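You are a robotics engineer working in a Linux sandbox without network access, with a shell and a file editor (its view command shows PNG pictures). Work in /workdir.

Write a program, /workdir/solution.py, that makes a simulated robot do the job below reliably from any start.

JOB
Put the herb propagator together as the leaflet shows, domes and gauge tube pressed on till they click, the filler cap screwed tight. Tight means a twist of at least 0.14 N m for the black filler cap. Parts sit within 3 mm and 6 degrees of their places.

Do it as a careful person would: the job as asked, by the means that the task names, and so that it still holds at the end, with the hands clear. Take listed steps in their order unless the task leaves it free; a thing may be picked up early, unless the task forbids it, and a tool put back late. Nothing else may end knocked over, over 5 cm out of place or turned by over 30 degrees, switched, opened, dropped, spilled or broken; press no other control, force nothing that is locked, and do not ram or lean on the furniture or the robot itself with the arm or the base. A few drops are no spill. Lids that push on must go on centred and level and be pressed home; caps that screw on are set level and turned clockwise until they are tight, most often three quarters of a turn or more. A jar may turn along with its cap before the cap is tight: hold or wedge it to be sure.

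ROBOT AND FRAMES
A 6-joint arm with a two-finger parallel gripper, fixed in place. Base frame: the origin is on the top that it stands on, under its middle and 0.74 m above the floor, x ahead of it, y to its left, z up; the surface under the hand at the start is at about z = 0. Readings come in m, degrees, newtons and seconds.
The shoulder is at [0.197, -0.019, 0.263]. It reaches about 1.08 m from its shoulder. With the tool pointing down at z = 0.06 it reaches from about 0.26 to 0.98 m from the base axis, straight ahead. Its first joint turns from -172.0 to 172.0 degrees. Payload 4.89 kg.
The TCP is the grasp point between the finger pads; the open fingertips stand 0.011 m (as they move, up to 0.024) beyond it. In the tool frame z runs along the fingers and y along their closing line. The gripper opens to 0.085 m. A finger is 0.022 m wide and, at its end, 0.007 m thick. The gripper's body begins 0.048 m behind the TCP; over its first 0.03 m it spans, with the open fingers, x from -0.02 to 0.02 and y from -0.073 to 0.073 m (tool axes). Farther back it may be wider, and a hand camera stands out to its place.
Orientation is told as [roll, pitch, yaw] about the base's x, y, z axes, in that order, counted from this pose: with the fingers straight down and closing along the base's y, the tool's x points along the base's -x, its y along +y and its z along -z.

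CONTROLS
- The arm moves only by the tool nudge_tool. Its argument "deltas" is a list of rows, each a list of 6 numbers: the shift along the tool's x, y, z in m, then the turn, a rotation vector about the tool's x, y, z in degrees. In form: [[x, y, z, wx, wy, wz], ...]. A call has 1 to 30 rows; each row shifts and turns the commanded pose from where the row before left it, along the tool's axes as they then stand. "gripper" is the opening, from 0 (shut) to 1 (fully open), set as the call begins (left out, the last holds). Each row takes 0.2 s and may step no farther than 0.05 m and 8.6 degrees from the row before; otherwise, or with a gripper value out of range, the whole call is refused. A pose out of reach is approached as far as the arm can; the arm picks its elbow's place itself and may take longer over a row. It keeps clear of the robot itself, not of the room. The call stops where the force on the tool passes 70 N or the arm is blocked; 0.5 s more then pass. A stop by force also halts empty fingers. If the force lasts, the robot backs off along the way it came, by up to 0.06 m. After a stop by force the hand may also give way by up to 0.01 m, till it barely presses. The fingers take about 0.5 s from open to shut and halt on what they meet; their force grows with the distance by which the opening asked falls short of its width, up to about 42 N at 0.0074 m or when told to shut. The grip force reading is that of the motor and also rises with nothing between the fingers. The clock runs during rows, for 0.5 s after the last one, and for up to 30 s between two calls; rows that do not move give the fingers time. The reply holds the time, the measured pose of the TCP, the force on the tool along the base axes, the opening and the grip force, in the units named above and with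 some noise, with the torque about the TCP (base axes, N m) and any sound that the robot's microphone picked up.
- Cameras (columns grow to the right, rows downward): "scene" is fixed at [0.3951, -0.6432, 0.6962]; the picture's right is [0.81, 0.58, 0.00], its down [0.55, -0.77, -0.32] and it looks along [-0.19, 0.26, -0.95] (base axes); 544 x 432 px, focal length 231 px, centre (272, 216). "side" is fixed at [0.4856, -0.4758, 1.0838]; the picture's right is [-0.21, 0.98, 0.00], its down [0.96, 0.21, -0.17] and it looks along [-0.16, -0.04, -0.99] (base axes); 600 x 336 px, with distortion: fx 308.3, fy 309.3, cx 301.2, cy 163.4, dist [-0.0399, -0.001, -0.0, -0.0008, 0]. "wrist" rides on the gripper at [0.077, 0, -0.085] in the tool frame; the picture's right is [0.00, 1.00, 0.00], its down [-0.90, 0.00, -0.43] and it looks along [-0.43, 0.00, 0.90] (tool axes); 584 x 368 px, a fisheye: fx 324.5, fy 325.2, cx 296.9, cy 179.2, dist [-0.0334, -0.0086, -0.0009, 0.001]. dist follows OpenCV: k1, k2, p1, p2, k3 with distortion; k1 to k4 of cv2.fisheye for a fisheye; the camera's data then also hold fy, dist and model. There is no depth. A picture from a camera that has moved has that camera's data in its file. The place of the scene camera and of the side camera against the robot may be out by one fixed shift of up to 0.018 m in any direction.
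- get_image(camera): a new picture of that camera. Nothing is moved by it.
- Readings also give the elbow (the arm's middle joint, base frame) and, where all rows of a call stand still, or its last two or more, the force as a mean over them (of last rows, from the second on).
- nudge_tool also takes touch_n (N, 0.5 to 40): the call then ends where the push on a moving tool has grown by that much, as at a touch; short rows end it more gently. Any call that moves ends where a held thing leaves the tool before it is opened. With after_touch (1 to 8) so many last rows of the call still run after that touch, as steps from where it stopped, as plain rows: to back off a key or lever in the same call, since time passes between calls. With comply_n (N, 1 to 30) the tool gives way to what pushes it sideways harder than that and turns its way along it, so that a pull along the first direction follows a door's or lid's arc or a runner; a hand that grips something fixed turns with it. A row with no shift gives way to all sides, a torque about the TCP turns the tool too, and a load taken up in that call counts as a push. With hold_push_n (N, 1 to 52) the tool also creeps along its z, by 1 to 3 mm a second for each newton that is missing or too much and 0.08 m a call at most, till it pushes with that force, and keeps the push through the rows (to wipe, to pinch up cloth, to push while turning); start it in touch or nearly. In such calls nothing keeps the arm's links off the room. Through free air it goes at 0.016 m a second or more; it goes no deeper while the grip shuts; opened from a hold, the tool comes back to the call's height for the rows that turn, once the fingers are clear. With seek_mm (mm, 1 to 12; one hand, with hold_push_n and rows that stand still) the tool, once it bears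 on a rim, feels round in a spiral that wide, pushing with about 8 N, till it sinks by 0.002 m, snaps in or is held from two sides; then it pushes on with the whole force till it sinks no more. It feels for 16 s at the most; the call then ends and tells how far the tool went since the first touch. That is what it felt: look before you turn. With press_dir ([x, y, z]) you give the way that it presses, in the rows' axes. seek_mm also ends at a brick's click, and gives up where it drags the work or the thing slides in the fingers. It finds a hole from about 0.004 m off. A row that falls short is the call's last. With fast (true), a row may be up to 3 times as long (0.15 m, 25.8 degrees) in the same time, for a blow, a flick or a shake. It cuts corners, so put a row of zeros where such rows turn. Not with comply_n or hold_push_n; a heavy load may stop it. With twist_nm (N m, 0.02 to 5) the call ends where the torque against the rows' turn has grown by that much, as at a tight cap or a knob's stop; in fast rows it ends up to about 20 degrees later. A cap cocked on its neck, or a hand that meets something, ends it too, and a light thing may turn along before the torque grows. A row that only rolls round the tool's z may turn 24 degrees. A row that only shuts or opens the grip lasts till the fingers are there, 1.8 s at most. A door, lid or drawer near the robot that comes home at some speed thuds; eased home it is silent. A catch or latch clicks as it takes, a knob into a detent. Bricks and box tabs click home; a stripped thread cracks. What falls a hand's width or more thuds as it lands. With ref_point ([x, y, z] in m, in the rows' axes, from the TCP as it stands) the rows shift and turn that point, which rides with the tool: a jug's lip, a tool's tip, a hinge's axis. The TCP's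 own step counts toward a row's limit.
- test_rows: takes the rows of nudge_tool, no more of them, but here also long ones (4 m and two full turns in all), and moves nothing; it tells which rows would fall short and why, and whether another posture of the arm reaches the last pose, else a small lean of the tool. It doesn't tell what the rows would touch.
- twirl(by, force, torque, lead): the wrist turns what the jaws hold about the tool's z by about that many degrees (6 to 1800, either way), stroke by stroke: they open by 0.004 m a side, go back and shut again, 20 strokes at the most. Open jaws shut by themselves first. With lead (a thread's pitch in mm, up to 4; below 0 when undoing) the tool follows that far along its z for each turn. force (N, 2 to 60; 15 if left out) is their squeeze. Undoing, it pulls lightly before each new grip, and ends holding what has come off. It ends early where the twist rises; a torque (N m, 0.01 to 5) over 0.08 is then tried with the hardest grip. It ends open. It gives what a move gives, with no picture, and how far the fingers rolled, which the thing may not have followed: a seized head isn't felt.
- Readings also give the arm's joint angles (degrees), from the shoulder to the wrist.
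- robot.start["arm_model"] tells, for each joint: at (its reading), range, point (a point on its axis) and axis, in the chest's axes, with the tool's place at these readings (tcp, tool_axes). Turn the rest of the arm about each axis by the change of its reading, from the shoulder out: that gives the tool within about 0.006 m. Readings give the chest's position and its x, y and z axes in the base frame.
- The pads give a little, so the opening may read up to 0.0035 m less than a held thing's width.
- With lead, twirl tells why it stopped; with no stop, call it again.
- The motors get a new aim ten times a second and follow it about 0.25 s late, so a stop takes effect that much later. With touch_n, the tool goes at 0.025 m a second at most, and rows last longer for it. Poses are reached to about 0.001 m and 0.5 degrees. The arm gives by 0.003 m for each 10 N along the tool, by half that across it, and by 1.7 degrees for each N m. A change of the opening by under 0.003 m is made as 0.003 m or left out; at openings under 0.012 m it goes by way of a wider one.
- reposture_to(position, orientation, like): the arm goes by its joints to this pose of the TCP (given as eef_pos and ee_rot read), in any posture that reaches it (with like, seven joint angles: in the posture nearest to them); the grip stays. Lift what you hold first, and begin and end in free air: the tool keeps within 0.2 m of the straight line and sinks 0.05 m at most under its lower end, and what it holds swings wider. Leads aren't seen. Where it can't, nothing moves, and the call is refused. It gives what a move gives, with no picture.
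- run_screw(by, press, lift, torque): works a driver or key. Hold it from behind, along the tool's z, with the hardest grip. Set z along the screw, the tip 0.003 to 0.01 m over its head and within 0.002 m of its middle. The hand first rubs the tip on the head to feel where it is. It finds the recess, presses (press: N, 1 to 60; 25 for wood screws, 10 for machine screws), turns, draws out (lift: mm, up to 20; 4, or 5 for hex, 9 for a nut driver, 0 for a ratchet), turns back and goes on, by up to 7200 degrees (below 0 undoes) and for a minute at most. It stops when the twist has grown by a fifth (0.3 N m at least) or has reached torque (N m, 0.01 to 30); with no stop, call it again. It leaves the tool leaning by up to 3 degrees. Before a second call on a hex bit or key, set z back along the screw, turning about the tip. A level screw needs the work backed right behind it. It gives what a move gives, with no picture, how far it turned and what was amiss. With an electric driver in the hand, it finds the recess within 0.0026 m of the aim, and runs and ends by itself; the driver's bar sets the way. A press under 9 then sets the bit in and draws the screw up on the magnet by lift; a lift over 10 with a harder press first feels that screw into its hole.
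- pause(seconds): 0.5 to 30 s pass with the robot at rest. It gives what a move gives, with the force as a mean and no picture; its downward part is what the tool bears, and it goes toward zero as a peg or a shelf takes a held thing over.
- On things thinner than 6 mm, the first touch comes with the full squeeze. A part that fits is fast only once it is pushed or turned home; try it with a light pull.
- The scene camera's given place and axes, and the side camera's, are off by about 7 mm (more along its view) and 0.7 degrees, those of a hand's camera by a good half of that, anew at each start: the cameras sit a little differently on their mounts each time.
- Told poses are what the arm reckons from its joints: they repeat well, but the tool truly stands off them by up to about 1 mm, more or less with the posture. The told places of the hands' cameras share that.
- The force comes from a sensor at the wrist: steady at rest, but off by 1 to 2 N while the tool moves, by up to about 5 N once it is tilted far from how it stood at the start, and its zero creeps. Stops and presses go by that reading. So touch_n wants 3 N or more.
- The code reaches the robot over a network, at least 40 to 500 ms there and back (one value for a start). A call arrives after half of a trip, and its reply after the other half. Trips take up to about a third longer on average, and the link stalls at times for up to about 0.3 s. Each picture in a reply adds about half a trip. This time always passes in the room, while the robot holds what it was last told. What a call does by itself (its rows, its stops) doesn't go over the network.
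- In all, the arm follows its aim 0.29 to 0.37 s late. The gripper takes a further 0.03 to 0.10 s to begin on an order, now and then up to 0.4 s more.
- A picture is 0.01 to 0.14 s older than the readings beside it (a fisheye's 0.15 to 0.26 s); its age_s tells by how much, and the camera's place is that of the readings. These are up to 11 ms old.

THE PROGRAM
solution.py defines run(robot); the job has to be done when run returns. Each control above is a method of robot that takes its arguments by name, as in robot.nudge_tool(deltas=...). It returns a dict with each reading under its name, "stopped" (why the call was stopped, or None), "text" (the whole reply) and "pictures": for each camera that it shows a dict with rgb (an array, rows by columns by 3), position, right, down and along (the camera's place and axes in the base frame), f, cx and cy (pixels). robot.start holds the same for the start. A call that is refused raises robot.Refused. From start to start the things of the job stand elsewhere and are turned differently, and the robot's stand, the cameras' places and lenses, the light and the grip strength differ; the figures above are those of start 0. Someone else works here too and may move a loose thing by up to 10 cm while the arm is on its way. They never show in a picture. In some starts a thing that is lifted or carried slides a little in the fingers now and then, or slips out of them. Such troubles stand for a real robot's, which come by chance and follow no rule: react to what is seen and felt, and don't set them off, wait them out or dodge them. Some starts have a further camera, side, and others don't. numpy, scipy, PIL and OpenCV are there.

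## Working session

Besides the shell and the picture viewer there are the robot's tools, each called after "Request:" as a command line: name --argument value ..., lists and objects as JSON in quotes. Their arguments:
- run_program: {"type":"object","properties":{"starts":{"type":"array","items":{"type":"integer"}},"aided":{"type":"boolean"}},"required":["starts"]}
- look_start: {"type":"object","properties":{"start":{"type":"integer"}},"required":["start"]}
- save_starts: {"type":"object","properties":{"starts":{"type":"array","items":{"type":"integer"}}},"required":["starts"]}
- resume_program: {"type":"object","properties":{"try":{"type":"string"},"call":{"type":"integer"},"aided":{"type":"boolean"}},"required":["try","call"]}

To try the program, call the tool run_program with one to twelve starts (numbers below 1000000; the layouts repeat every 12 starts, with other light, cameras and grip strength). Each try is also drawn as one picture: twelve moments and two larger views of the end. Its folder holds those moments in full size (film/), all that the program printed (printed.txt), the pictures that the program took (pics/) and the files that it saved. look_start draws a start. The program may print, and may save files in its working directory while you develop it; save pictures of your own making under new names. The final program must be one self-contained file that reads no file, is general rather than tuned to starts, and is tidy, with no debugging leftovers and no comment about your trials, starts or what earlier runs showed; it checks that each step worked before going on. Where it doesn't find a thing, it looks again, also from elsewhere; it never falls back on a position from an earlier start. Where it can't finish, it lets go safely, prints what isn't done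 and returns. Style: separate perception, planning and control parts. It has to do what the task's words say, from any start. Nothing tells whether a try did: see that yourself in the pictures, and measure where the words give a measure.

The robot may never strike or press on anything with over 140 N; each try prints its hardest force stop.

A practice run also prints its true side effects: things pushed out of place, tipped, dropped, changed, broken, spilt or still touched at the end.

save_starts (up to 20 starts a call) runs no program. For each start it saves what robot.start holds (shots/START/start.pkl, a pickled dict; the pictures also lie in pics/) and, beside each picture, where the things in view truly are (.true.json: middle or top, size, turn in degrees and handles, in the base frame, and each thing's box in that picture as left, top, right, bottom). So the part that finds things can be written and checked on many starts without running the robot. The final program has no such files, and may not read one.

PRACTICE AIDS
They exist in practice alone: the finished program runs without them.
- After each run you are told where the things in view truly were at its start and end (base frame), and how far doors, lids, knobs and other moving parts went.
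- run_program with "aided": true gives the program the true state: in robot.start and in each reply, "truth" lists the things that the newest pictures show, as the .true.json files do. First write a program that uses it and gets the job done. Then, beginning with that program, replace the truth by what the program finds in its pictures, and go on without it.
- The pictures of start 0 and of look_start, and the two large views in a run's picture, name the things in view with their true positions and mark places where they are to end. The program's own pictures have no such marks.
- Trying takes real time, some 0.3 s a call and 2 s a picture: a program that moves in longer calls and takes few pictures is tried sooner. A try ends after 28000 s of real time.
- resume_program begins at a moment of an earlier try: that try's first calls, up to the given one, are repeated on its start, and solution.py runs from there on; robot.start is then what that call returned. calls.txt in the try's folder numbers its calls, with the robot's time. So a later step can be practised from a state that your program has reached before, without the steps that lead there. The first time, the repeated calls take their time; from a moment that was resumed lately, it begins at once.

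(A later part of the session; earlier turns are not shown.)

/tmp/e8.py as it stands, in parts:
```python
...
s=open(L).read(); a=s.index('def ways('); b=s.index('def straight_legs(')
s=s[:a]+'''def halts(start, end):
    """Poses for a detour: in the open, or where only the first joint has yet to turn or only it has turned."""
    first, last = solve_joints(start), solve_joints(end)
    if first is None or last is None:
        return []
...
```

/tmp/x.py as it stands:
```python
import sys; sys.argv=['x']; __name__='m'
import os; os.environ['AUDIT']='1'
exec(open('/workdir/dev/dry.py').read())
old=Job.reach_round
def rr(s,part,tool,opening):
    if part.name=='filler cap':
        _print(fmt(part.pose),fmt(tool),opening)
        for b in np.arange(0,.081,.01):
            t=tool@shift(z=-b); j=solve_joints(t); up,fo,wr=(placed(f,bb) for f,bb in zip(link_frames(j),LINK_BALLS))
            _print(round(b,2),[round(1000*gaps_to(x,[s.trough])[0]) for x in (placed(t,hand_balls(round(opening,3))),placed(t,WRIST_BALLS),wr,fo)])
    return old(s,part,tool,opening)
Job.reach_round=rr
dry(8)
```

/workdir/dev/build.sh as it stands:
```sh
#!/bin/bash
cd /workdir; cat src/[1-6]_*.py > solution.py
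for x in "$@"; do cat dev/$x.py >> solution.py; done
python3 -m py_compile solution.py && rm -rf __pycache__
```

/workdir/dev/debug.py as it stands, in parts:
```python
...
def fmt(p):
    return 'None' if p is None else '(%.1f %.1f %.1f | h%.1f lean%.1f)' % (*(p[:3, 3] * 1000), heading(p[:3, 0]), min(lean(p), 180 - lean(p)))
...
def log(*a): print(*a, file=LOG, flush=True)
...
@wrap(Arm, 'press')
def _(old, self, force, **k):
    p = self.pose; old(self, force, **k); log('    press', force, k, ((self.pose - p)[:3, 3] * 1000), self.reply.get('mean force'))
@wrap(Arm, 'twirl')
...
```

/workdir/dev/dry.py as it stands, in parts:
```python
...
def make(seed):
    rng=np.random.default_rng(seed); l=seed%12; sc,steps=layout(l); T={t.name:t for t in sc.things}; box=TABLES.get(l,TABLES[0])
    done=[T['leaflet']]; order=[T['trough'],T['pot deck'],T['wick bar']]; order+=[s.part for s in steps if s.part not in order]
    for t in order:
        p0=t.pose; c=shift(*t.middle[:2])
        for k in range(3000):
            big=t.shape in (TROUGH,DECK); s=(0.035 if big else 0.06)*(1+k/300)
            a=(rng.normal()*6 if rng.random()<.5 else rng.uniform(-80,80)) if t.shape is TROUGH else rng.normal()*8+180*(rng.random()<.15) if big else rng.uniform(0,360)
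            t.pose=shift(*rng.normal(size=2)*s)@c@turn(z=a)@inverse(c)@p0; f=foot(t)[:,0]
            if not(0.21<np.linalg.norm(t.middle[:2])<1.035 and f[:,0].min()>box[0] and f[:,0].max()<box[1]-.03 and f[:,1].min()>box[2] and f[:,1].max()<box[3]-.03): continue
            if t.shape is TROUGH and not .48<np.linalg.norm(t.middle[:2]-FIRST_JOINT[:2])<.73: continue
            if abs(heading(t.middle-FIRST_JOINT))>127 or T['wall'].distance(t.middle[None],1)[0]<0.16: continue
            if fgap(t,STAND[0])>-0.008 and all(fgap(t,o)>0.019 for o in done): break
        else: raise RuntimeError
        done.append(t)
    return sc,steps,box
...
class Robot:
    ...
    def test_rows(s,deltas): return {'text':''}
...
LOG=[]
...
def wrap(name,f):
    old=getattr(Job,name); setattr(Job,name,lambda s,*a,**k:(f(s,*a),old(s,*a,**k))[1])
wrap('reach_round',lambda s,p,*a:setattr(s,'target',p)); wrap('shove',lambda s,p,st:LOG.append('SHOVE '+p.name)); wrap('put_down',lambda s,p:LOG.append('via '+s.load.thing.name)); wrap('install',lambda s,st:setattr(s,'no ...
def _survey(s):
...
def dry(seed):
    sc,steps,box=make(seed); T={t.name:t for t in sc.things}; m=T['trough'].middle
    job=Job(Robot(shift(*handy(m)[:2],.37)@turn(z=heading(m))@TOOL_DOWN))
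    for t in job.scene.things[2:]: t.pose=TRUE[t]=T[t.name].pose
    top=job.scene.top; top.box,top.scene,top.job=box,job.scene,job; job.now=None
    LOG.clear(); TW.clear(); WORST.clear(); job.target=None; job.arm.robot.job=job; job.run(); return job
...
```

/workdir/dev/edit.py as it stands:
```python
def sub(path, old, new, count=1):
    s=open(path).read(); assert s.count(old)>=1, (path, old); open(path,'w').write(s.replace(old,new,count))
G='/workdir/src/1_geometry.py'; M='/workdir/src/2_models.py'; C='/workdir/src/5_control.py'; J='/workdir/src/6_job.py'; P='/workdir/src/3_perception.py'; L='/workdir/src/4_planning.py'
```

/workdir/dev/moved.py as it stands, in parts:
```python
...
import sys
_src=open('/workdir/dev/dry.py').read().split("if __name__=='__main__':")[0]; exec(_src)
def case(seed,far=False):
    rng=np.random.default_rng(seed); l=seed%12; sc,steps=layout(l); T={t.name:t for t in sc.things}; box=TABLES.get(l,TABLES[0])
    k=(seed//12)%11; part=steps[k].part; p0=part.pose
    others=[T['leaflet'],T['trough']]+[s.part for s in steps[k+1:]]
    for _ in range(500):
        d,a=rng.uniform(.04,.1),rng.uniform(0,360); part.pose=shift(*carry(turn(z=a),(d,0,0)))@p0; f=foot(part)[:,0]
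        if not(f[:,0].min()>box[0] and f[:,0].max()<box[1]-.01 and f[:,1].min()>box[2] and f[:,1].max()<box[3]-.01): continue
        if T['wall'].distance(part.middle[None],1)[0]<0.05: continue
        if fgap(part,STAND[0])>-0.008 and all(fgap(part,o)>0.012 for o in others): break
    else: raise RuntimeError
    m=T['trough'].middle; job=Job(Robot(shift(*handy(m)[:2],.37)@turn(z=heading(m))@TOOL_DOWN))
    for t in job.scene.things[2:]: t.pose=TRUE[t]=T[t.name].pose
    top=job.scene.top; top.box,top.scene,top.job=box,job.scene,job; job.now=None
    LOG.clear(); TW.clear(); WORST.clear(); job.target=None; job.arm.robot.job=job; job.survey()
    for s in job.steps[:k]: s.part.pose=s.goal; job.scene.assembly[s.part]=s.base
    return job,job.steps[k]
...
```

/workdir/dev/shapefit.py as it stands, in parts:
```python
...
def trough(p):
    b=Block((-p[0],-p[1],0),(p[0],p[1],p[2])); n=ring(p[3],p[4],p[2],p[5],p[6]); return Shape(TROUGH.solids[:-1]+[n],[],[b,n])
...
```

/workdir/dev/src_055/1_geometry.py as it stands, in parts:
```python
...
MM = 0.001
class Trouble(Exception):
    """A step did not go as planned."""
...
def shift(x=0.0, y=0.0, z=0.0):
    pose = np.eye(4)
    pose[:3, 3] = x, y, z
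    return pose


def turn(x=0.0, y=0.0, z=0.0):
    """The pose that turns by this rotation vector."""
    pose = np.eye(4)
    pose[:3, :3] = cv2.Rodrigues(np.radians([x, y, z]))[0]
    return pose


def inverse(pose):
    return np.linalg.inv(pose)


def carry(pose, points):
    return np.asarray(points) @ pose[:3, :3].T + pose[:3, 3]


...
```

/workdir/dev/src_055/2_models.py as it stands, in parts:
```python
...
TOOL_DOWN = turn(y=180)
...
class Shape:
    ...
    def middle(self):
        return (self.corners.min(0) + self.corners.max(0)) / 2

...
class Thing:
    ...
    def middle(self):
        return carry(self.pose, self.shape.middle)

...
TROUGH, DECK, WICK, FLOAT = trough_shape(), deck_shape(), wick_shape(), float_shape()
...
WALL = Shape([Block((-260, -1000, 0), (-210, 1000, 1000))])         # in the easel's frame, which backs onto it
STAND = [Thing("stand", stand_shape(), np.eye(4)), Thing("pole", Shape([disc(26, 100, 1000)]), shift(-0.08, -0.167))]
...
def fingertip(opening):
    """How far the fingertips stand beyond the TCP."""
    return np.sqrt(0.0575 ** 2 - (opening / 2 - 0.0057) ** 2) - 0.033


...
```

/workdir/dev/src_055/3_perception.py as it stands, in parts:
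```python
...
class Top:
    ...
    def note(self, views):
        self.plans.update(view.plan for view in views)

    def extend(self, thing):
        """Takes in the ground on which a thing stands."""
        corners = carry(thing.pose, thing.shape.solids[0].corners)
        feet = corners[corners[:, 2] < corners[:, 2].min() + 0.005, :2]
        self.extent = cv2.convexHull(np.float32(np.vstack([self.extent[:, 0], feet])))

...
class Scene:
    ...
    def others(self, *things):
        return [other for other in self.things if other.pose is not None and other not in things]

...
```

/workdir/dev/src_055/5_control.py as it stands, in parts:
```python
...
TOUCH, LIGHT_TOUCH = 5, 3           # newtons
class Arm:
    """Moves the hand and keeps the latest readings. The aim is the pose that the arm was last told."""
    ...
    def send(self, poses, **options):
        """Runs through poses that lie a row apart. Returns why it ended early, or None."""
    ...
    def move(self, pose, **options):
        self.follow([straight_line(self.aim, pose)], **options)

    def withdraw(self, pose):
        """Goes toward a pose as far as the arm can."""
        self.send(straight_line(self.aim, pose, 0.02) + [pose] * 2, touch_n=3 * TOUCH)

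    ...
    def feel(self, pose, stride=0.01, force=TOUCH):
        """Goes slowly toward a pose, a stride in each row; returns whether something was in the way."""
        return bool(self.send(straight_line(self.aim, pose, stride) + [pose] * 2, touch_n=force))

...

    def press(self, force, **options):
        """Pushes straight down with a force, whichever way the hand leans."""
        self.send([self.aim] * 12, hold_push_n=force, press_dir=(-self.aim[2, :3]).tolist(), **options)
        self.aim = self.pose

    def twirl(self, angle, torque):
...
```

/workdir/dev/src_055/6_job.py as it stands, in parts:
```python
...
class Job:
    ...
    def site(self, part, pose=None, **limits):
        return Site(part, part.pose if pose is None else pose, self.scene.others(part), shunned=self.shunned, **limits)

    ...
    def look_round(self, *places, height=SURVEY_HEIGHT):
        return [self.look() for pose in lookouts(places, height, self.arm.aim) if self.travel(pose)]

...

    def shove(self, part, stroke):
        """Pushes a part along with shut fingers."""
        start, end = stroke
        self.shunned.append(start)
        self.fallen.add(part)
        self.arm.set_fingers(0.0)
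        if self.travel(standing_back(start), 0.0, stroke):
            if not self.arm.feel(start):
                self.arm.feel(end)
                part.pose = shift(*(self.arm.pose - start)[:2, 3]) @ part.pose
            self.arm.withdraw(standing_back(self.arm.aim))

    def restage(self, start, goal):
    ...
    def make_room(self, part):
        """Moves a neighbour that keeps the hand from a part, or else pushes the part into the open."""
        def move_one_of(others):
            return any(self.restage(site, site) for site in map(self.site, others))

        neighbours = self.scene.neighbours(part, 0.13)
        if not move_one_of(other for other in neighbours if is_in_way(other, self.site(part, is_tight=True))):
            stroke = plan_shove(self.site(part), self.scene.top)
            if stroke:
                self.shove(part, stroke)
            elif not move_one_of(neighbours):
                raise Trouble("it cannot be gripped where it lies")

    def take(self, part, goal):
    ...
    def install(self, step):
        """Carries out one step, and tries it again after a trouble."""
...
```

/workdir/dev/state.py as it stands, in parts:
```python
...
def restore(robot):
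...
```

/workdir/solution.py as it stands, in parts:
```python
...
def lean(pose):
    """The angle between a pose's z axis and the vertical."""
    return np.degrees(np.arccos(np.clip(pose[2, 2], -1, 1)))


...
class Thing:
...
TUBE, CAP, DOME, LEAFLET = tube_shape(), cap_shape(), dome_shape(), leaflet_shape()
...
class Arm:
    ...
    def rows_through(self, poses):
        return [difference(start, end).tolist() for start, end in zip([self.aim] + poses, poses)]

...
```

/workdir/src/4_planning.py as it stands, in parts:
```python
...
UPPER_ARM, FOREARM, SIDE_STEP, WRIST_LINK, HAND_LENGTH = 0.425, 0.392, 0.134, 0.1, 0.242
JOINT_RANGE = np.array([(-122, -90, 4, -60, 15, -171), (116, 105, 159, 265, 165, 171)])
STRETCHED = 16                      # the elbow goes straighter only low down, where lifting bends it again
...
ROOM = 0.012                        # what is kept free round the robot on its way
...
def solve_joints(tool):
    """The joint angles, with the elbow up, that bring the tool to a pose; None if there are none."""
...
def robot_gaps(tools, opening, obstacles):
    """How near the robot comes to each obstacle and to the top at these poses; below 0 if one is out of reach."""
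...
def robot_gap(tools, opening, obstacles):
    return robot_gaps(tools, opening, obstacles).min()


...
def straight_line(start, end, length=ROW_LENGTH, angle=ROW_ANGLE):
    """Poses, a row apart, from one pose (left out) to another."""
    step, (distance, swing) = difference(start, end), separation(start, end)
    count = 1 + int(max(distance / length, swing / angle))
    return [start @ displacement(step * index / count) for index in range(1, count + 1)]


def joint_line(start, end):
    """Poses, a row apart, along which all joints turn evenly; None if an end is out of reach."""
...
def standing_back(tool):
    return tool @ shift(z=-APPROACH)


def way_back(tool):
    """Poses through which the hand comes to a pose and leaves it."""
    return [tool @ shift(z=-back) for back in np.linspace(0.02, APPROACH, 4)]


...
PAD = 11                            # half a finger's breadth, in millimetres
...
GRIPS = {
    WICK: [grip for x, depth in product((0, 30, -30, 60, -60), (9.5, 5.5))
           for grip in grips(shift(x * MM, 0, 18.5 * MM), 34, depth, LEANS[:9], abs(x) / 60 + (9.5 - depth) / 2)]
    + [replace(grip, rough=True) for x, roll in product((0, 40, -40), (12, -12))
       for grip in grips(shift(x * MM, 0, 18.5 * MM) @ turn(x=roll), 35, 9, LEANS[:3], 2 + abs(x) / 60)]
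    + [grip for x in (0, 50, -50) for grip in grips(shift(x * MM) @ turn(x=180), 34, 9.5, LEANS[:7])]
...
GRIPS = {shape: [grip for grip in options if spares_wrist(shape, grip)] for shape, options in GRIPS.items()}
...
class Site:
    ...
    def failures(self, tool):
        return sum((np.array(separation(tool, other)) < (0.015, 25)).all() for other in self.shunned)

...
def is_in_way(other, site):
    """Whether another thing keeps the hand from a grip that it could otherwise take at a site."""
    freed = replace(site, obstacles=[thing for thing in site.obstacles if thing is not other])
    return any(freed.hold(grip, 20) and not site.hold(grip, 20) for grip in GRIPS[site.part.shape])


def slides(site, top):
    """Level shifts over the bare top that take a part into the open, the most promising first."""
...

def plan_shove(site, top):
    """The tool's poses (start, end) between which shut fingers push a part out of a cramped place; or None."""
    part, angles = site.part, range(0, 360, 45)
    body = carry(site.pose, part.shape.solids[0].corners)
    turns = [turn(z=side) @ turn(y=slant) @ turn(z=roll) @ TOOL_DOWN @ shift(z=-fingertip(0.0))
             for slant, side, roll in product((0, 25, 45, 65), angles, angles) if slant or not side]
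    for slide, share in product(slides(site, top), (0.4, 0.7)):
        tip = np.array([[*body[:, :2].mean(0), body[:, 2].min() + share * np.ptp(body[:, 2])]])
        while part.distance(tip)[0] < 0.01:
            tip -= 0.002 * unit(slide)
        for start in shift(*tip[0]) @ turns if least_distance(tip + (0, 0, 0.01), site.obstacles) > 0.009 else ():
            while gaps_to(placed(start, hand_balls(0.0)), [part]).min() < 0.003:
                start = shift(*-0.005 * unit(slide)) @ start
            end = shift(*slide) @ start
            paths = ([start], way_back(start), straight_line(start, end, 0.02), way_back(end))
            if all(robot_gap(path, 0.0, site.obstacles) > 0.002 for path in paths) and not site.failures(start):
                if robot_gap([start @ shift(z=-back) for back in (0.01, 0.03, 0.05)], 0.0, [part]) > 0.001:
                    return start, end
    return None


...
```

```bash
cd /workdir; pkill -f moved.py; PYTHONPATH=dev python3 - <<'E'
from edit import *
sub(L,'''def plan_shove(site, top):
''','''def is_clear_stroke(site, start, end):
    """Whether shut fingers can come to a pose without touching the part, go on to another and leave."""
    paths = ([start], way_back(start), straight_line(start, end, 0.02), way_back(end))
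    return (all(robot_gap(path, 0.0, site.obstacles) > 0.002 for path in paths) and not site.failures(start)
            and robot_gap([start @ shift(z=-back) for back in (0.01, 0.03, 0.05)], 0.0, [site.part]) > 0.001)


def plan_drag(site, top):
    """The tool's poses (start, end), just over the wick, between which it can be drawn into the open; or None."""
    height, rated = carry(site.pose, WICK.corners)[:, 2].max(), []
    for along, slant, side in product((0, 0.035, -0.035, 0.07, -0.07), (0, 25, 40, 55), range(0, 360, 15)):
        x, y, _ = carry(site.pose, WICK.middle + (along, 0, 0))
        tool = shift(x, y, height) @ turn(z=side) @ turn(y=slant) @ TOOL_DOWN @ shift(PAD * MM, 0, -fingertip(0.0))
        gap = min(robot_gap([tool], 0.0, site.obstacles), ROOM)
        if gap > 0.002:
            rated.append((abs(along) + slant / 1000 - 15 * gap, shift(z=0.005) @ tool))
    starts = [start for _, start in sorted(rated, key=lambda option: option[0])]
    strokes = ((start, shift(*slide) @ start) for slide, start in product(slides(site, top), starts[:40]))
    return next((stroke for stroke in strokes if is_clear_stroke(site, *stroke)), None)


def plan_shove(site, top):
''')
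sub(L,'''            end = shift(*slide) @ start
            paths = ([start], way_back(start), straight_line(start, end, 0.02), way_back(end))
            if all(robot_gap(path, 0.0, site.obstacles) > 0.002 for path in paths) and not site.failures(start):
                if robot_gap([start @ shift(z=-back) for back in (0.01, 0.03, 0.05)], 0.0, [part]) > 0.001:
                    return start, end
''','''            if is_clear_stroke(site, start, shift(*slide) @ start):
                return start, shift(*slide) @ start
''')
sub(C,'''    def press(self, force, **options):
        """Pushes straight down with a force, whichever way the hand leans."""
        self.send([self.aim] * 12, hold_push_n=force, press_dir=(-self.aim[2, :3]).tolist(), **options)
        self.aim = self.pose
''','''    def press(self, force, poses=None, **options):
        """Pushes straight down with a force, whichever way the hand leans; in one place, or on through poses."""
        self.send(poses or [self.aim] * 12, hold_push_n=force, press_dir=(-self.aim[2, :3]).tolist(), **options)
        self.aim = self.pose

    def drag(self, pose):
        """Sinks onto what lies just below, and draws it along under a light push till the hand is under a pose."""
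        slide = shift(*(pose - self.aim)[:2, 3])
        if self.feel(shift(z=-0.012) @ self.aim, 0.002, LIGHT_TOUCH):
            self.press(TOUCH, [self.aim] * 2 + straight_line(self.aim, slide @ self.aim, 0.006))
''')
sub(J,'''    def shove(self, part, stroke):
        """Pushes a part along with shut fingers."""
        start, end = stroke
        self.shunned.append(start)
''','''    def shove(self, part):
        """Draws or pushes a part into the open with shut fingers; returns whether there is a stroke for that."""
        drag = part.shape is WICK and plan_drag(self.site(part), self.scene.top)
        stroke = drag or plan_shove(self.site(part), self.scene.top)
        if stroke is None:
            return False
        (start, end), move_on = stroke, self.arm.drag if drag else self.arm.feel
        self.shunned.append(start)
''')
sub(J,'''                self.arm.feel(end)
                part.pose = shift(*(self.arm.pose - start)[:2, 3]) @ part.pose
            self.arm.withdraw(standing_back(self.arm.aim))
''','''                move_on(end)
                part.pose = shift(*(self.arm.pose - start)[:2, 3]) @ part.pose
            self.arm.withdraw(standing_back(self.arm.aim))
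        return True
''')
sub(J,'''        """Moves a neighbour that keeps the hand from a part, or else pushes the part into the open."""''','''        """Moves a neighbour that keeps the hand from a part, or else slides the part into the open."""''')
sub(J,'''        if not move_one_of(other for other in neighbours if is_in_way(other, self.site(part, is_tight=True))):
            stroke = plan_shove(self.site(part), self.scene.top)
            if stroke:
                self.shove(part, stroke)
            elif not move_one_of(neighbours):
                raise Trouble("it cannot be gripped where it lies")
''','''        in_way = (other for other in neighbours if is_in_way(other, self.site(part, is_tight=True)))
        if not (move_one_of(in_way) or self.shove(part) or move_one_of(neighbours)):
            raise Trouble("it cannot be gripped where it lies")
''')
sub('dev/dry.py',"wrap('shove',lambda s,p,st:LOG.append('SHOVE '+p.name))","wrap('shove',lambda s,p:(setattr(s,'target',p),LOG.append('SHOVE '+p.name))); Arm.drag=lambda s,p:(LOG.append('DRAG %.0f %.0f'%tuple(1000*(p-s.aim)[:2,3])),s.move(shift(z=-.005)@s.aim),s.move(shift(z=-.005)@p))")
open('dev/debug.py','a').write('''_plan_drag = plan_drag
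def plan_drag(*a):
    t = time.time(); r = _plan_drag(*a); log('!!! DRAG', r and (fmt(r[0]), fmt(r[1])), '%.1fs' % (time.time() - t)); return r
''')
sub('dev/debug.py',"def _(old, self, force, **k):\n    p = self.pose; old(self, force, **k)","def _(old, self, force, *a, **k):\n    p = self.pose; old(self, force, *a, **k)")
sub('dev/moved.py',"    rng=np.random.default_rng(seed); l=seed%12;","    rng=np.random.default_rng(seed); l=int(os.environ.get('LAY',seed%12));")
sub('dev/moved.py',"k=(seed//12)%11;","k=int(os.environ.get('PART',(seed//12)%11));")
sub('dev/moved.py',"part.pose=shift(*carry(turn(z=a),(d,0,0)))@p0;","part.pose=p0; c=shift(*part.middle[:2]); part.pose=shift(*carry(turn(z=a),(d,0,0)))@c@turn(z=rng.uniform(-15,15))@inverse(c)@p0;")
E
grep -v " OK " /tmp/mvC.txt | cut -c1-200; grep "\[" /tmp/mvC.txt | cut -c1-200 | head; export OMP_NUM_THREADS=1; (AUDIT=1 LAY=7 PART=0 timeout 400 python3 dev/moved.py 0 30 > /tmp/mvA.txt 2>&1 &) ; AUDIT=1 LAY=7 PART=0 timeout 400 python3 dev/moved.py 30 60 > /tmp/mvB.txt 2>&1; sleep 20; cat /tmp/mvA.txt /tmp/mvB.txt | grep "SHOVE\|FAIL\|Error\|\[" | cut -c1-220;  cat /tmp/mvA.txt /tmp/mvB.txt | wc -l
```

```text
1374 L6 filler cap OK 7s (165.1 -86.9 0.0 | h-0.0 lean0.0) r0.136  [travel:robot-d-orange pot@filler cap 3]
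1580 L8 dome of the blue pot OK 2s (-77.7 -304.6 0.0 | h0.0 lean0.0) r0.334  [travel:robot-pole@d-blue pot 3]
1623 L3 gauge tube OK 1s (367.9 -203.3 12.3 | h103.3 lean90.0) r0.351  [travel:robot-d-blue pot@gauge tube 4]
3 L3 wick bar OK 10s (-2.9 -878.5 0.0 | h125.3 lean0.0) r0.881 SHOVE wick bar; DRAG 48 13; via wick bar
4 L4 wick bar OK 16s (-43.0 -851.2 0.0 | h132.5 lean0.0) r0.857 SHOVE wick bar; DRAG 48 -13; via wick bar
6 L6 wick bar OK 15s (-29.6 -865.6 0.0 | h106.4 lean0.0) r0.870 SHOVE wick bar; DRAG 50 0; DRAG 48 -13; via wick bar
9 L9 wick bar OK 9s (35.0 -929.1 0.0 | h130.6 lean0.0) r0.929 SHOVE wick bar; DRAG 13 48; via wick bar
10 L10 wick bar OK 11s (4.5 -848.3 0.0 | h107.3 lean0.0) r0.850 SHOVE wick bar; DRAG 48 -13; via wick bar
11 L11 wick bar OK 7s (5.6 -844.2 0.0 | h121.2 lean0.0) r0.846 SHOVE wick bar; DRAG 48 -13
14 L2 wick bar OK 9s (-4.5 -915.4 0.0 | h119.6 lean0.0) r0.918 SHOVE wick bar; DRAG 35 35; via wick bar
16 L4 wick bar OK 12s (9.4 -886.5 0.0 | h103.8 lean0.0) r0.888 SHOVE wick bar; DRAG 48 13; via wick bar
17 L5 wick bar OK 14s (3.1 -886.7 0.0 | h125.3 lean0.0) r0.888 SHOVE wick bar; DRAG 43 25; via wick bar
18 L6 wick bar OK 10s (40.3 -907.0 0.0 | h111.6 lean0.0) r0.907 SHOVE wick bar; DRAG 25 43; via wick bar
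20 L8 wick bar OK 10s (-1.8 -830.6 0.0 | h106.8 lean0.0) r0.833 SHOVE wick bar; DRAG 35 -35; via wick bar
21 L9 wick bar OK 16s (-15.0 -898.0 0.0 | h124.5 lean0.0) r0.901 SHOVE wick bar; DRAG 43 25; DRAG 43 -25; via wick bar
22 L10 wick bar OK 10s (-23.3 -824.4 0.0 | h132.8 lean0.0) r0.829 SHOVE wick bar; DRAG 35 -35; via wick bar
23 L11 wick bar OK 10s (1.9 -907.8 0.0 | h107.0 lean0.0) r0.910 SHOVE wick bar; DRAG 35 35; via wick bar
24 L0 wick bar OK 10s (-11.4 -872.0 0.0 | h120.3 lean0.0) r0.875 SHOVE wick bar; DRAG 50 0; via wick bar
31 L7 wick bar OK 9s (23.2 -905.7 0.0 | h104.4 lean0.0) r0.906 SHOVE wick bar; DRAG 35 35; via wick bar
32 L8 wick bar OK 10s (8.7 -866.1 0.0 | h114.5 lean0.0) r0.868 SHOVE wick bar; DRAG 50 0; via wick bar
33 L9 wick bar OK 10s (-7.2 -872.2 0.0 | h130.4 lean0.0) r0.875 SHOVE wick bar; DRAG 50 0; via wick bar
35 L11 wick bar OK 9s (-4.9 -828.8 0.0 | h131.2 lean0.0) r0.831 SHOVE wick bar; DRAG 35 -35; via wick bar
36 L0 wick bar OK 10s (12.5 -814.0 0.0 | h130.0 lean0.0) r0.815 SHOVE wick bar; DRAG 25 -43; via wick bar
37 L1 wick bar OK 10s (10.0 -914.3 0.0 | h105.3 lean0.0) r0.916 SHOVE wick bar; DRAG 25 43; via wick bar
38 L2 wick bar OK 11s (-36.7 -842.4 0.0 | h116.3 lean0.0) r0.848 SHOVE wick bar; DRAG 97 -26; via wick bar
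39 L3 wick bar OK 8s (-14.6 -861.5 0.0 | h107.3 lean0.0) r0.865 SHOVE wick bar; DRAG 50 0; via wick bar
40 L4 wick bar OK 9s (24.2 -922.9 0.0 | h131.4 lean0.0) r0.924 SHOVE wick bar; DRAG 25 43; via wick bar
43 L7 wick bar OK 15s (-23.8 -891.4 0.0 | h109.9 lean0.0) r0.895 SHOVE wick bar; DRAG 48 13; DRAG 48 -13; via wick bar
45 L9 wick bar OK 11s (-19.9 -857.6 0.0 | h126.1 lean0.0) r0.861 SHOVE wick bar; DRAG 48 -13; via wick bar
48 L0 wick bar OK 10s (1.2 -880.2 0.0 | h118.6 lean0.0) r0.882 SHOVE wick bar; DRAG 48 13; via wick bar
49 L1 wick bar OK 10s (1.9 -878.5 0.0 | h114.9 lean0.0) r0.880 SHOVE wick bar; DRAG 48 13; via wick bar
52 L4 wick bar OK 9s (-15.4 -879.0 0.0 | h118.8 lean0.0) r0.882 SHOVE wick bar; DRAG 48 13; via wick bar
54 L6 wick bar OK 11s (0.4 -850.6 0.0 | h105.6 lean0.0) r0.853 SHOVE wick bar; DRAG 48 -13; via wick bar
56 L8 wick bar OK 15s (-26.9 -867.3 0.0 | h110.3 lean0.0) r0.872 SHOVE wick bar; DRAG 50 0; DRAG 48 -13; via wick bar
57 L9 wick bar OK 9s (-26.1 -828.3 0.0 | h128.4 lean0.0) r0.833 SHOVE wick bar; DRAG 35 -35; via wick bar [shove:robot-yellow pot@wick bar -2]
60
```

```bash
cd /workdir; cat > dev/exp.py <<'E'
def run(robot):
    job=restore(robot); step=job.S[EXP_PART]
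    job.scene.top.note(job.look_round(job.trough.middle))
    for t in job.scene.others(*STAND):
        if t.shape is not WALL: job.scene.top.extend(t)
    for s in job.steps:
        if s.part in job.scene.assembly and s.fastening: job.fastened.add(s.part)
    job.install(step)
EXP_PART='wick bar'
E
dev/build.sh debug state exp; export OMP_NUM_THREADS=1; (AUDIT=1 PART=0 nice python3 dev/moved.py 0 480 > /tmp/mvA.txt 2>&1;  AUDIT=1 PART=2 nice python3 dev/moved.py 0 480 > /tmp/mvB.txt 2>&1 ) > /dev/null 2>&1 &
```

```text
(no output)
```

Request:
resume_program --try "058_start163" --call 39

```text
start 163: the program ran to its end; ended at 308 s after 114 calls; force stops 0; side effects: none; picture: runs/060_start163/film.png
truly, at the start (base frame, m): green herb trough middle [0.259, -0.523, 0.035], turned 91.0 degrees; felt wick bar middle [0.053, -0.847, 0.009], turned -61.0 degrees; red float middle [0.2, -0.296, 0.034], turned -106.0 degrees; cream pot deck middle [0.14, -0.52, 0.01], turned 90.0 degrees; orange basil pot middle [0.368, -0.585, 0.033], turned 84.0 degrees; yellow thyme pot middle [0.168, -0.86, 0.033], turned 111.0 degrees; blue mint pot middle [0.418, -0.852, 0.033], turned -3.0 degrees; clear dome middle [0.293, -0.247, 0.031], turned -136.0 degrees; clear dome middle [0.185, -0.171, 0.031], turned 118.0 degrees; clear dome middle [0.437, -0.393, 0.031], turned -146.0 degrees; clear gauge tube middle [0.524, -0.408, 0.013], turned -104.0 degrees; black filler cap middle [0.109, -0.306, 0.008], turned 169.0 degrees
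truly, at the end (base frame, m): green herb trough middle [0.259, -0.523, 0.035], turned 91.0 degrees; felt wick bar middle [0.259, -0.523, 0.015], turned -89.0 degrees; red float middle [0.2, -0.296, 0.034], turned -106.0 degrees; cream pot deck middle [0.14, -0.52, 0.01], turned 90.0 degrees; orange basil pot middle [0.368, -0.585, 0.033], turned 84.0 degrees; yellow thyme pot middle [0.168, -0.86, 0.033], turned 111.0 degrees; blue mint pot middle [0.418, -0.852, 0.033], turned -3.0 degrees; clear dome middle [0.293, -0.247, 0.031], turned -136.0 degrees; clear dome middle [0.185, -0.171, 0.031], turned 118.0 degrees; clear dome middle [0.437, -0.393, 0.031], turned -146.0 degrees; clear gauge tube middle [0.524, -0.408, 0.013], turned -104.0 degrees; black filler cap middle [0.109, -0.306, 0.008], turned 169.0 degrees; herb propagator leaflet middle [-0.048, -0.51, 0.133], turned 96.0 degrees
```

```bash
cd /workdir; cat runs/060_start163/log.txt | grep -v "look\|fit " | cut -c1-160; sleep 500; grep -v " OK " /tmp/mvA.txt | cut -c1-200; wc -l /tmp/mvA.txt
```

```text
== wick bar call 12
    search wick bar 0.85 (-20.4 -876.6 0.0 | h127.8 lean0.0)  0.6s
!!! DRAG ('(8.2 -904.3 49.0 | h180.0 lean40.0)', '(56.5 -891.3 49.0 | h180.0 lean40.0)') 0.6s
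    stop: row 6: touch by as much as was asked; the com | heard None (9.6 -905.4 43.9 | h179.7 lean39.8) [-1.2, -0.5, 1.2] w0.0
    press 5 {} [46.8 13.1  0.1] None
    search wick bar 0.89 (31.4 -859.7 0.0 | h116.0 lean0.0)  0.6s
    search wick bar 0.89 (31.4 -859.8 0.0 | h115.9 lean0.0)  0.7s
    askew wick bar 3 0.89 (31.8 -859.7 0.3 | h116.0 lean1.2)  12.9s
!!! DRAG ('(31.7 -859.7 50.0 | h180.0 lean25.0)', '(67.0 -895.1 50.0 | h180.0 lean25.0)') 0.8s
    stop: row 6: touch by as much as was asked; the com | heard None (31.9 -859.9 44.6 | h-179.8 lean25.0) [-0.4, -0.3, 1.9] w0.0
    press 5 {} [ 36.2 -34.9   0.2] None
    search wick bar 0.90 (67.7 -894.7 0.0 | h116.0 lean0.0)  2.2s
    search wick bar 0.89 (67.6 -894.8 0.0 | h116.0 lean0.0)  0.9s
    askew wick bar 3 0.88 (66.0 -895.4 -0.7 | h116.0 lean6.7)  11.7s
  grasp wick bar 89 (70.4 -893.4 32.5 | h116.0 lean12.0) gap3.1
    width 34.0
    stop: row 4: touch by as much as was asked; the com | heard None (109.0 -779.4 33.4 | h0.4 lean11.9) [-0.2, 0.4, 0.4] w34.0
    bears at 0.0
    search wick bar 0.83 (109.7 -774.6 0.0 | h0.5 lean0.1)  1.2s
    search wick bar 0.81 (109.6 -775.1 0.0 | h0.4 lean0.1)  0.6s
    askew wick bar 3 0.81 (109.5 -775.9 -0.1 | h0.4 lean4.1)  7.2s
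  grasp wick bar 0 (109.7 -774.6 32.4 | h0.5 lean0.1) gap8.0
    width 32.0
    stop: row 14: touch by as much as was asked; the co | heard None (259.8 -523.9 47.8 | h91.4 lean0.3) [0.9, 0.7, 0.7] w32.0
    bears at 5.0
    stop: row 19: touch by as much as was asked; the co | heard None (259.5 -522.7 44.2 | h91.4 lean0.2) [0.2, 0.2, 0.1] w32.0
    bears at 1.4
318 /tmp/mvA.txt
```

```bash
cd /workdir; export OMP_NUM_THREADS=1; (for p in 10 3 4 9 8 1 5 6 7; do AUDIT=1 LAY=8 PART=$p nice python3 dev/moved.py $((p*100)) $((p*100+20)); done > /tmp/mvC.txt 2>&1 &) ; sleep 570; grep -v " OK " /tmp/mvA.txt /tmp/mvB.txt /tmp/mvC.txt | cut -c1-200; wc -l /tmp/mv?.txt
```

```text
/tmp/mvC.txt:1002 L6 dome of the blue pot FAIL 70s (-180.3 -223.4 0.0 | h7.4 lean0.0) r0.328 SHOVE d-blue pot; d-blue pot: it cannot be gripped where it lies
/tmp/mvC.txt:1003 L7 dome of the blue pot FAIL 93s (-143.3 -221.3 0.0 | h-0.2 lean0.0) r0.301 SHOVE d-blue pot; d-blue pot: it cannot be gripped where it lies
/tmp/mvC.txt:1009 L1 dome of the blue pot FAIL 81s (-161.3 -234.1 0.0 | h-13.5 lean0.0) r0.322 SHOVE d-blue pot; d-blue pot: it cannot be gripped where it lies
/tmp/mvC.txt:1016 L8 dome of the blue pot FAIL 57s (-191.4 -253.6 0.0 | h-4.4 lean0.0) r0.357 SHOVE d-blue pot; d-blue pot: it cannot be gripped where it lies
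/tmp/mvC.txt:1018 L10 dome of the blue pot FAIL 55s (-213.8 -251.4 0.0 | h11.1 lean0.0) r0.372 SHOVE d-blue pot; d-blue pot: it cannot be gripped where it lies
/tmp/mvC.txt:1019 L11 dome of the blue pot FAIL 58s (-183.2 -240.3 0.0 | h-1.0 lean0.0) r0.342 SHOVE d-blue pot; d-blue pot: it cannot be gripped where it lies
  480 /tmp/mvA.txt
  277 /tmp/mvB.txt
   27 /tmp/mvC.txt
  784 total
```

```bash
cd /workdir; cat > dev/exp.py <<'E'
def run(robot):
    arm=Arm(robot); log(fmt(arm.pose)); rows=[]
    for x,y in ((-.142,-.274),(-.1803,-.2234),(-.1433,-.2213),(-.1613,-.2341),(-.1914,-.2536),(-.2138,-.2514),(-.2195,-.2586)):
        p=Thing('d',DOME,shift(x,y)); c=[]
        for i,g in enumerate(GRIPS[DOME]):
            for lk in DOME.likenesses:
                tool=p.pose@lk@g.pose
                if lean(tool@TOOL_DOWN)>80: continue
                gs=robot_gaps([tool],g.width+0.006,STAND)
                if gs[0]>0 and gs[2]>0.002: c.append((gs[1],i,tool))
        c.sort(key=lambda r:-r[0]); log((x,y),len(c))
        for gap,i,tool in c[:4]:
            a=joint_line(arm.pose,shift(z=0.15)@standing_back(tool)) or joint_line(arm.pose,standing_back(tool))
            if not a: log('   noline'); continue
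            poses=a+[standing_back(tool),tool]; r=arm.rows_through(poses[::-1 - len(poses) // 30][::-1])
            t=robot.test_rows(deltas=r)['text']
            log('  ',i,'%.0f'%(1000*gap),np.round(solve_joints(tool)),len(r),t[:170].replace('\n',' '))
E
sed -i 's/JOINT_RANGE = np.array(\[(-122/JOINT_RANGE = np.array([(-122/' src/4_planning.py; dev/build.sh debug exp; echo "JOINT_RANGE[0][0]=-135" >> solution.py
```

```text
(no output)
```

Request:
resume_program --try "058_start164" --call 3

```text
start 164: the program ran to its end; ended at 17 s after 28 calls; force stops 0; side effects: none; picture: runs/061_start164/film.png
truly, at the start (base frame, m): green herb trough middle [0.215, -0.536, 0.035], turned 136.0 degrees; felt wick bar middle [0.36, -0.844, 0.009], turned 98.0 degrees; red float middle [0.198, -0.279, 0.034], turned 39.0 degrees; cream pot deck middle [0.102, -0.605, 0.01], turned 129.0 degrees; orange basil pot middle [0.415, -0.456, 0.033], turned -106.0 degrees; yellow thyme pot middle [0.415, -0.723, 0.033], turned -28.0 degrees; blue mint pot middle [0.499, -0.606, 0.033], turned 159.0 degrees; clear dome middle [-0.142, -0.274, 0.031], turned -43.0 degrees; clear dome middle [0.038, -0.346, 0.031], turned -152.0 degrees; clear dome middle [0.296, -0.39, 0.031], turned -135.0 degrees; clear gauge tube middle [-0.053, -0.461, 0.013], turned -92.0 degrees; black filler cap middle [-0.047, -0.316, 0.008], turned 166.0 degrees
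truly, at the end (base frame, m): green herb trough middle [0.215, -0.536, 0.035], turned 136.0 degrees; felt wick bar middle [0.36, -0.844, 0.009], turned 98.0 degrees; red float middle [0.198, -0.279, 0.034], turned 39.0 degrees; cream pot deck middle [0.102, -0.605, 0.01], turned 129.0 degrees; orange basil pot middle [0.415, -0.456, 0.033], turned -106.0 degrees; yellow thyme pot middle [0.415, -0.723, 0.033], turned -28.0 degrees; blue mint pot middle [0.499, -0.606, 0.033], turned 159.0 degrees; clear dome middle [-0.142, -0.274, 0.031], turned -43.0 degrees; clear dome middle [0.038, -0.346, 0.031], turned -152.0 degrees; clear dome middle [0.296, -0.39, 0.031], turned -135.0 degrees; clear gauge tube middle [-0.053, -0.461, 0.013], turned -92.0 degrees; black filler cap middle [-0.047, -0.316, 0.008], turned 166.0 degrees; herb propagator leaflet middle [-0.082, -0.678, 0.133], turned 132.0 degrees
```

```bash
cd /workdir; cat runs/061_start164/log.txt | cut -c1-210;  grep -v " OK " /tmp/mvB.txt /tmp/mvC.txt | grep -v "dome of the blue" | cut -c1-200; wc -l /tmp/mv?.txt
```

```text
(215.2 -537.0 370.0 | h-132.7 lean0.2)
(-0.142, -0.274) 92
   11 7 [-115.   41.  115.   91.  142.  -20.] 19 every row is in reach
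   11 7 [-131.   47.   98.   72.  115.   -7.] 24 would fall short: row 13, 14, 15, 16, 17, 18, 19, 20, 21, 22, 23, 24 (row 13: the arm would meet the robot's body; short by 0.008 m and 3.0 degrees; no clear pos
   11 4 [-119.   44.  108.   82.  133.  -14.] 21 would fall short: row 18, 19, 20 (row 18: the arm would meet the robot's body; short by 0.021 m and 7.0 degrees; another posture of the arm reaches the last pose
   11 4 [-125.   46.  102.   76.  124.  -10.] 22 would fall short: row 15, 16, 17, 18, 19, 20, 21, 22 (row 15: the arm would meet the robot's body; short by 0.008 m and 3.0 degrees; no clear posture reaches the
(-0.1803, -0.2234) 22
   11 -13 [-132.   44.  108.   81.  130.  -13.] 22 would fall short: row 12, 13, 14, 15, 16, 17, 18, 19, 20, 21, 22 (row 12: the arm would meet the robot's body; short by 0.009 m and 3.0 degrees; no clear postu
   11 -22 [-126.   41.  115.   89.  139.  -18.] 21 would fall short: row 13, 14, 15, 16, 17, 18, 19, 20, 21 (row 13: the arm would meet the robot's body; short by 0.004 m and 1.0 degrees; no clear posture reach
   24 -29 [-122.   43.  140.  161.  148.  -66.] 17 would fall short: row 16, 17 (row 16: the arm would meet the robot's body; short by 0.088 m and 0.0 degrees; no clear posture reaches the last pose from here; 
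   24 -31 [-134.   40.  117.  106.  127.  -25.] 21 would fall short: row 11, 12, 13, 14, 15, 16, 17, 18, 19, 20, 21 (row 11: the arm would meet the robot's body; short by 0.005 m and 2.0 degrees; no clear postu
(-0.1433, -0.2213) 14
   24 -27 [-121.   38.  133.  130.  139.  -42.] 18 would fall short: row 17, 18 (row 17: the arm would meet the robot's body; short by 0.134 m and 0.0 degrees; no clear posture reaches the last pose from here; 
   16 -33 [-121.   37.  133.  130.  139.  -42.] 18 would fall short: row 17, 18 (row 17: the arm would meet the robot's body; short by 0.128 m and 0.0 degrees; no clear posture reaches the last pose from here; 
   24 -38 [-125.   38.  125.  116.  132.  -31.] 20 would fall short: row 14, 15, 16, 17, 18, 19, 20 (row 14: the arm would meet the robot's body; short by 0.017 m and 5.0 degrees; no clear posture reaches the l
   24 -39 [-131.   39.  120.  106.  124.  -23.] 21 would fall short: row 12, 13, 14, 15, 16, 17, 18, 19, 20, 21 (row 12: the arm would meet the robot's body; short by 0.008 m and 2.0 degrees; no clear posture r
(-0.1613, -0.2341) 38
   11 -12 [-129.   44.  108.   80.  128.  -12.] 22 would fall short: row 13, 14, 15, 16, 17, 18, 19, 20, 21, 22 (row 13: the arm would meet the robot's body; short by 0.016 m and 5.0 degrees; no clear posture r
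   24 -13 [-119.   41.  138.  154.  146.  -60.] 17 would fall short: row 16, 17 (row 16: the arm would meet the robot's body; short by 0.07 m and 0.0 degrees; no clear posture reaches the last pose from here; i
   16 -16 [-119.   40.  139.  154.  147.  -61.] 17 would fall short: row 16, 17 (row 16: the arm would meet the robot's body; short by 0.067 m and 0.0 degrees; no clear posture reaches the last pose from here; 
   11 -16 [-124.   42.  114.   88.  137.  -16.] 21 would fall short: row 14, 15, 16, 17, 18, 19, 20, 21 (row 14: the arm would meet the robot's body; short by 0.006 m and 2.0 degrees; no clear posture reaches t
(-0.1914, -0.2536) 38
   11 -0 [-130.   46.  102.   77.  129.  -12.] 22 would fall short: row 13, 14, 15, 16, 17, 18, 19, 20, 21, 22 (row 13: the arm would meet the robot's body; short by 0.015 m and 5.0 degrees; no clear posture re
   24 -8 [-121.   42.  135.  155.  147.  -64.] 17 would fall short: row 16, 17 (row 16: the arm would meet the robot's body; short by 0.114 m and 0.0 degrees; no clear posture reaches the last pose from here; i
   11 -9 [-125.   43.  109.   85.  138.  -17.] 21 would fall short: row 14, 15, 16, 17, 18, 19, 20, 21 (row 14: the arm would meet the robot's body; short by 0.013 m and 4.0 degrees; no clear posture reaches th
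   16 -13 [-122.   41.  135.  155.  147.  -65.] 17 would fall short: row 16, 17 (row 16: the arm would meet the robot's body; short by 0.108 m and 0.0 degrees; no clear posture reaches the last pose from here; 
(-0.2138, -0.2514) 43
   11 3 [-132.   47.  101.   77.  130.  -13.] 22 would fall short: row 12, 13, 14, 15, 16, 17, 18, 19, 20, 21, 22 (row 12: the arm would meet the robot's body; short by 0.004 m and 1.0 degrees; no clear posture
   24 -7 [-124.   44.  134.  160.  148.  -69.] 17 would fall short: row 14, 15, 16, 17 (row 14: the arm would meet the robot's body; short by 0.005 m and 1.0 degrees; no clear posture reaches the last pose from
   11 -10 [-128.   44.  108.   86.  140.  -19.] 21 would fall short: row 13, 14, 15, 16, 17, 18, 19, 20, 21 (row 13: the arm would meet the robot's body; short by 0.009 m and 3.0 degrees; no clear posture reach
   16 -13 [-125.   43.  135.  160.  148.  -70.] 17 would fall short: row 14, 15, 16, 17 (row 14: the arm would meet the robot's body; short by 0.009 m and 2.0 degrees; no clear posture reaches the last pose fro
(-0.2195, -0.2586) 43
   11 6 [-132.   47.   99.   76.  130.  -13.] 22 would fall short: row 13, 14, 15, 16, 17, 18, 19, 20, 21, 22 (row 13: the arm would meet the robot's body; short by 0.026 m and 8.0 degrees; no clear posture rea
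   24 -6 [-124.   44.  133.  159.  148.  -69.] 17 would fall short: row 14, 15, 16, 17 (row 14: the arm would meet the robot's body; short by 0.009 m and 2.0 degrees; no clear posture reaches the last pose from
   11 -7 [-128.   44.  107.   85.  140.  -19.] 21 would fall short: row 13, 14, 15, 16, 17, 18, 19, 20, 21 (row 13: the arm would meet the robot's body; short by 0.007 m and 2.0 degrees; no clear posture reache
   16 -12 [-125.   43.  133.  159.  148.  -70.] 17 would fall short: row 14, 15, 16, 17 (row 14: the arm would meet the robot's body; short by 0.013 m and 3.0 degrees; no clear posture reaches the last pose fro
  480 /tmp/mvA.txt
  339 /tmp/mvB.txt
   36 /tmp/mvC.txt
  855 total
```

```bash
cd /workdir; dev/build.sh debug
```

```text
(no output)
```

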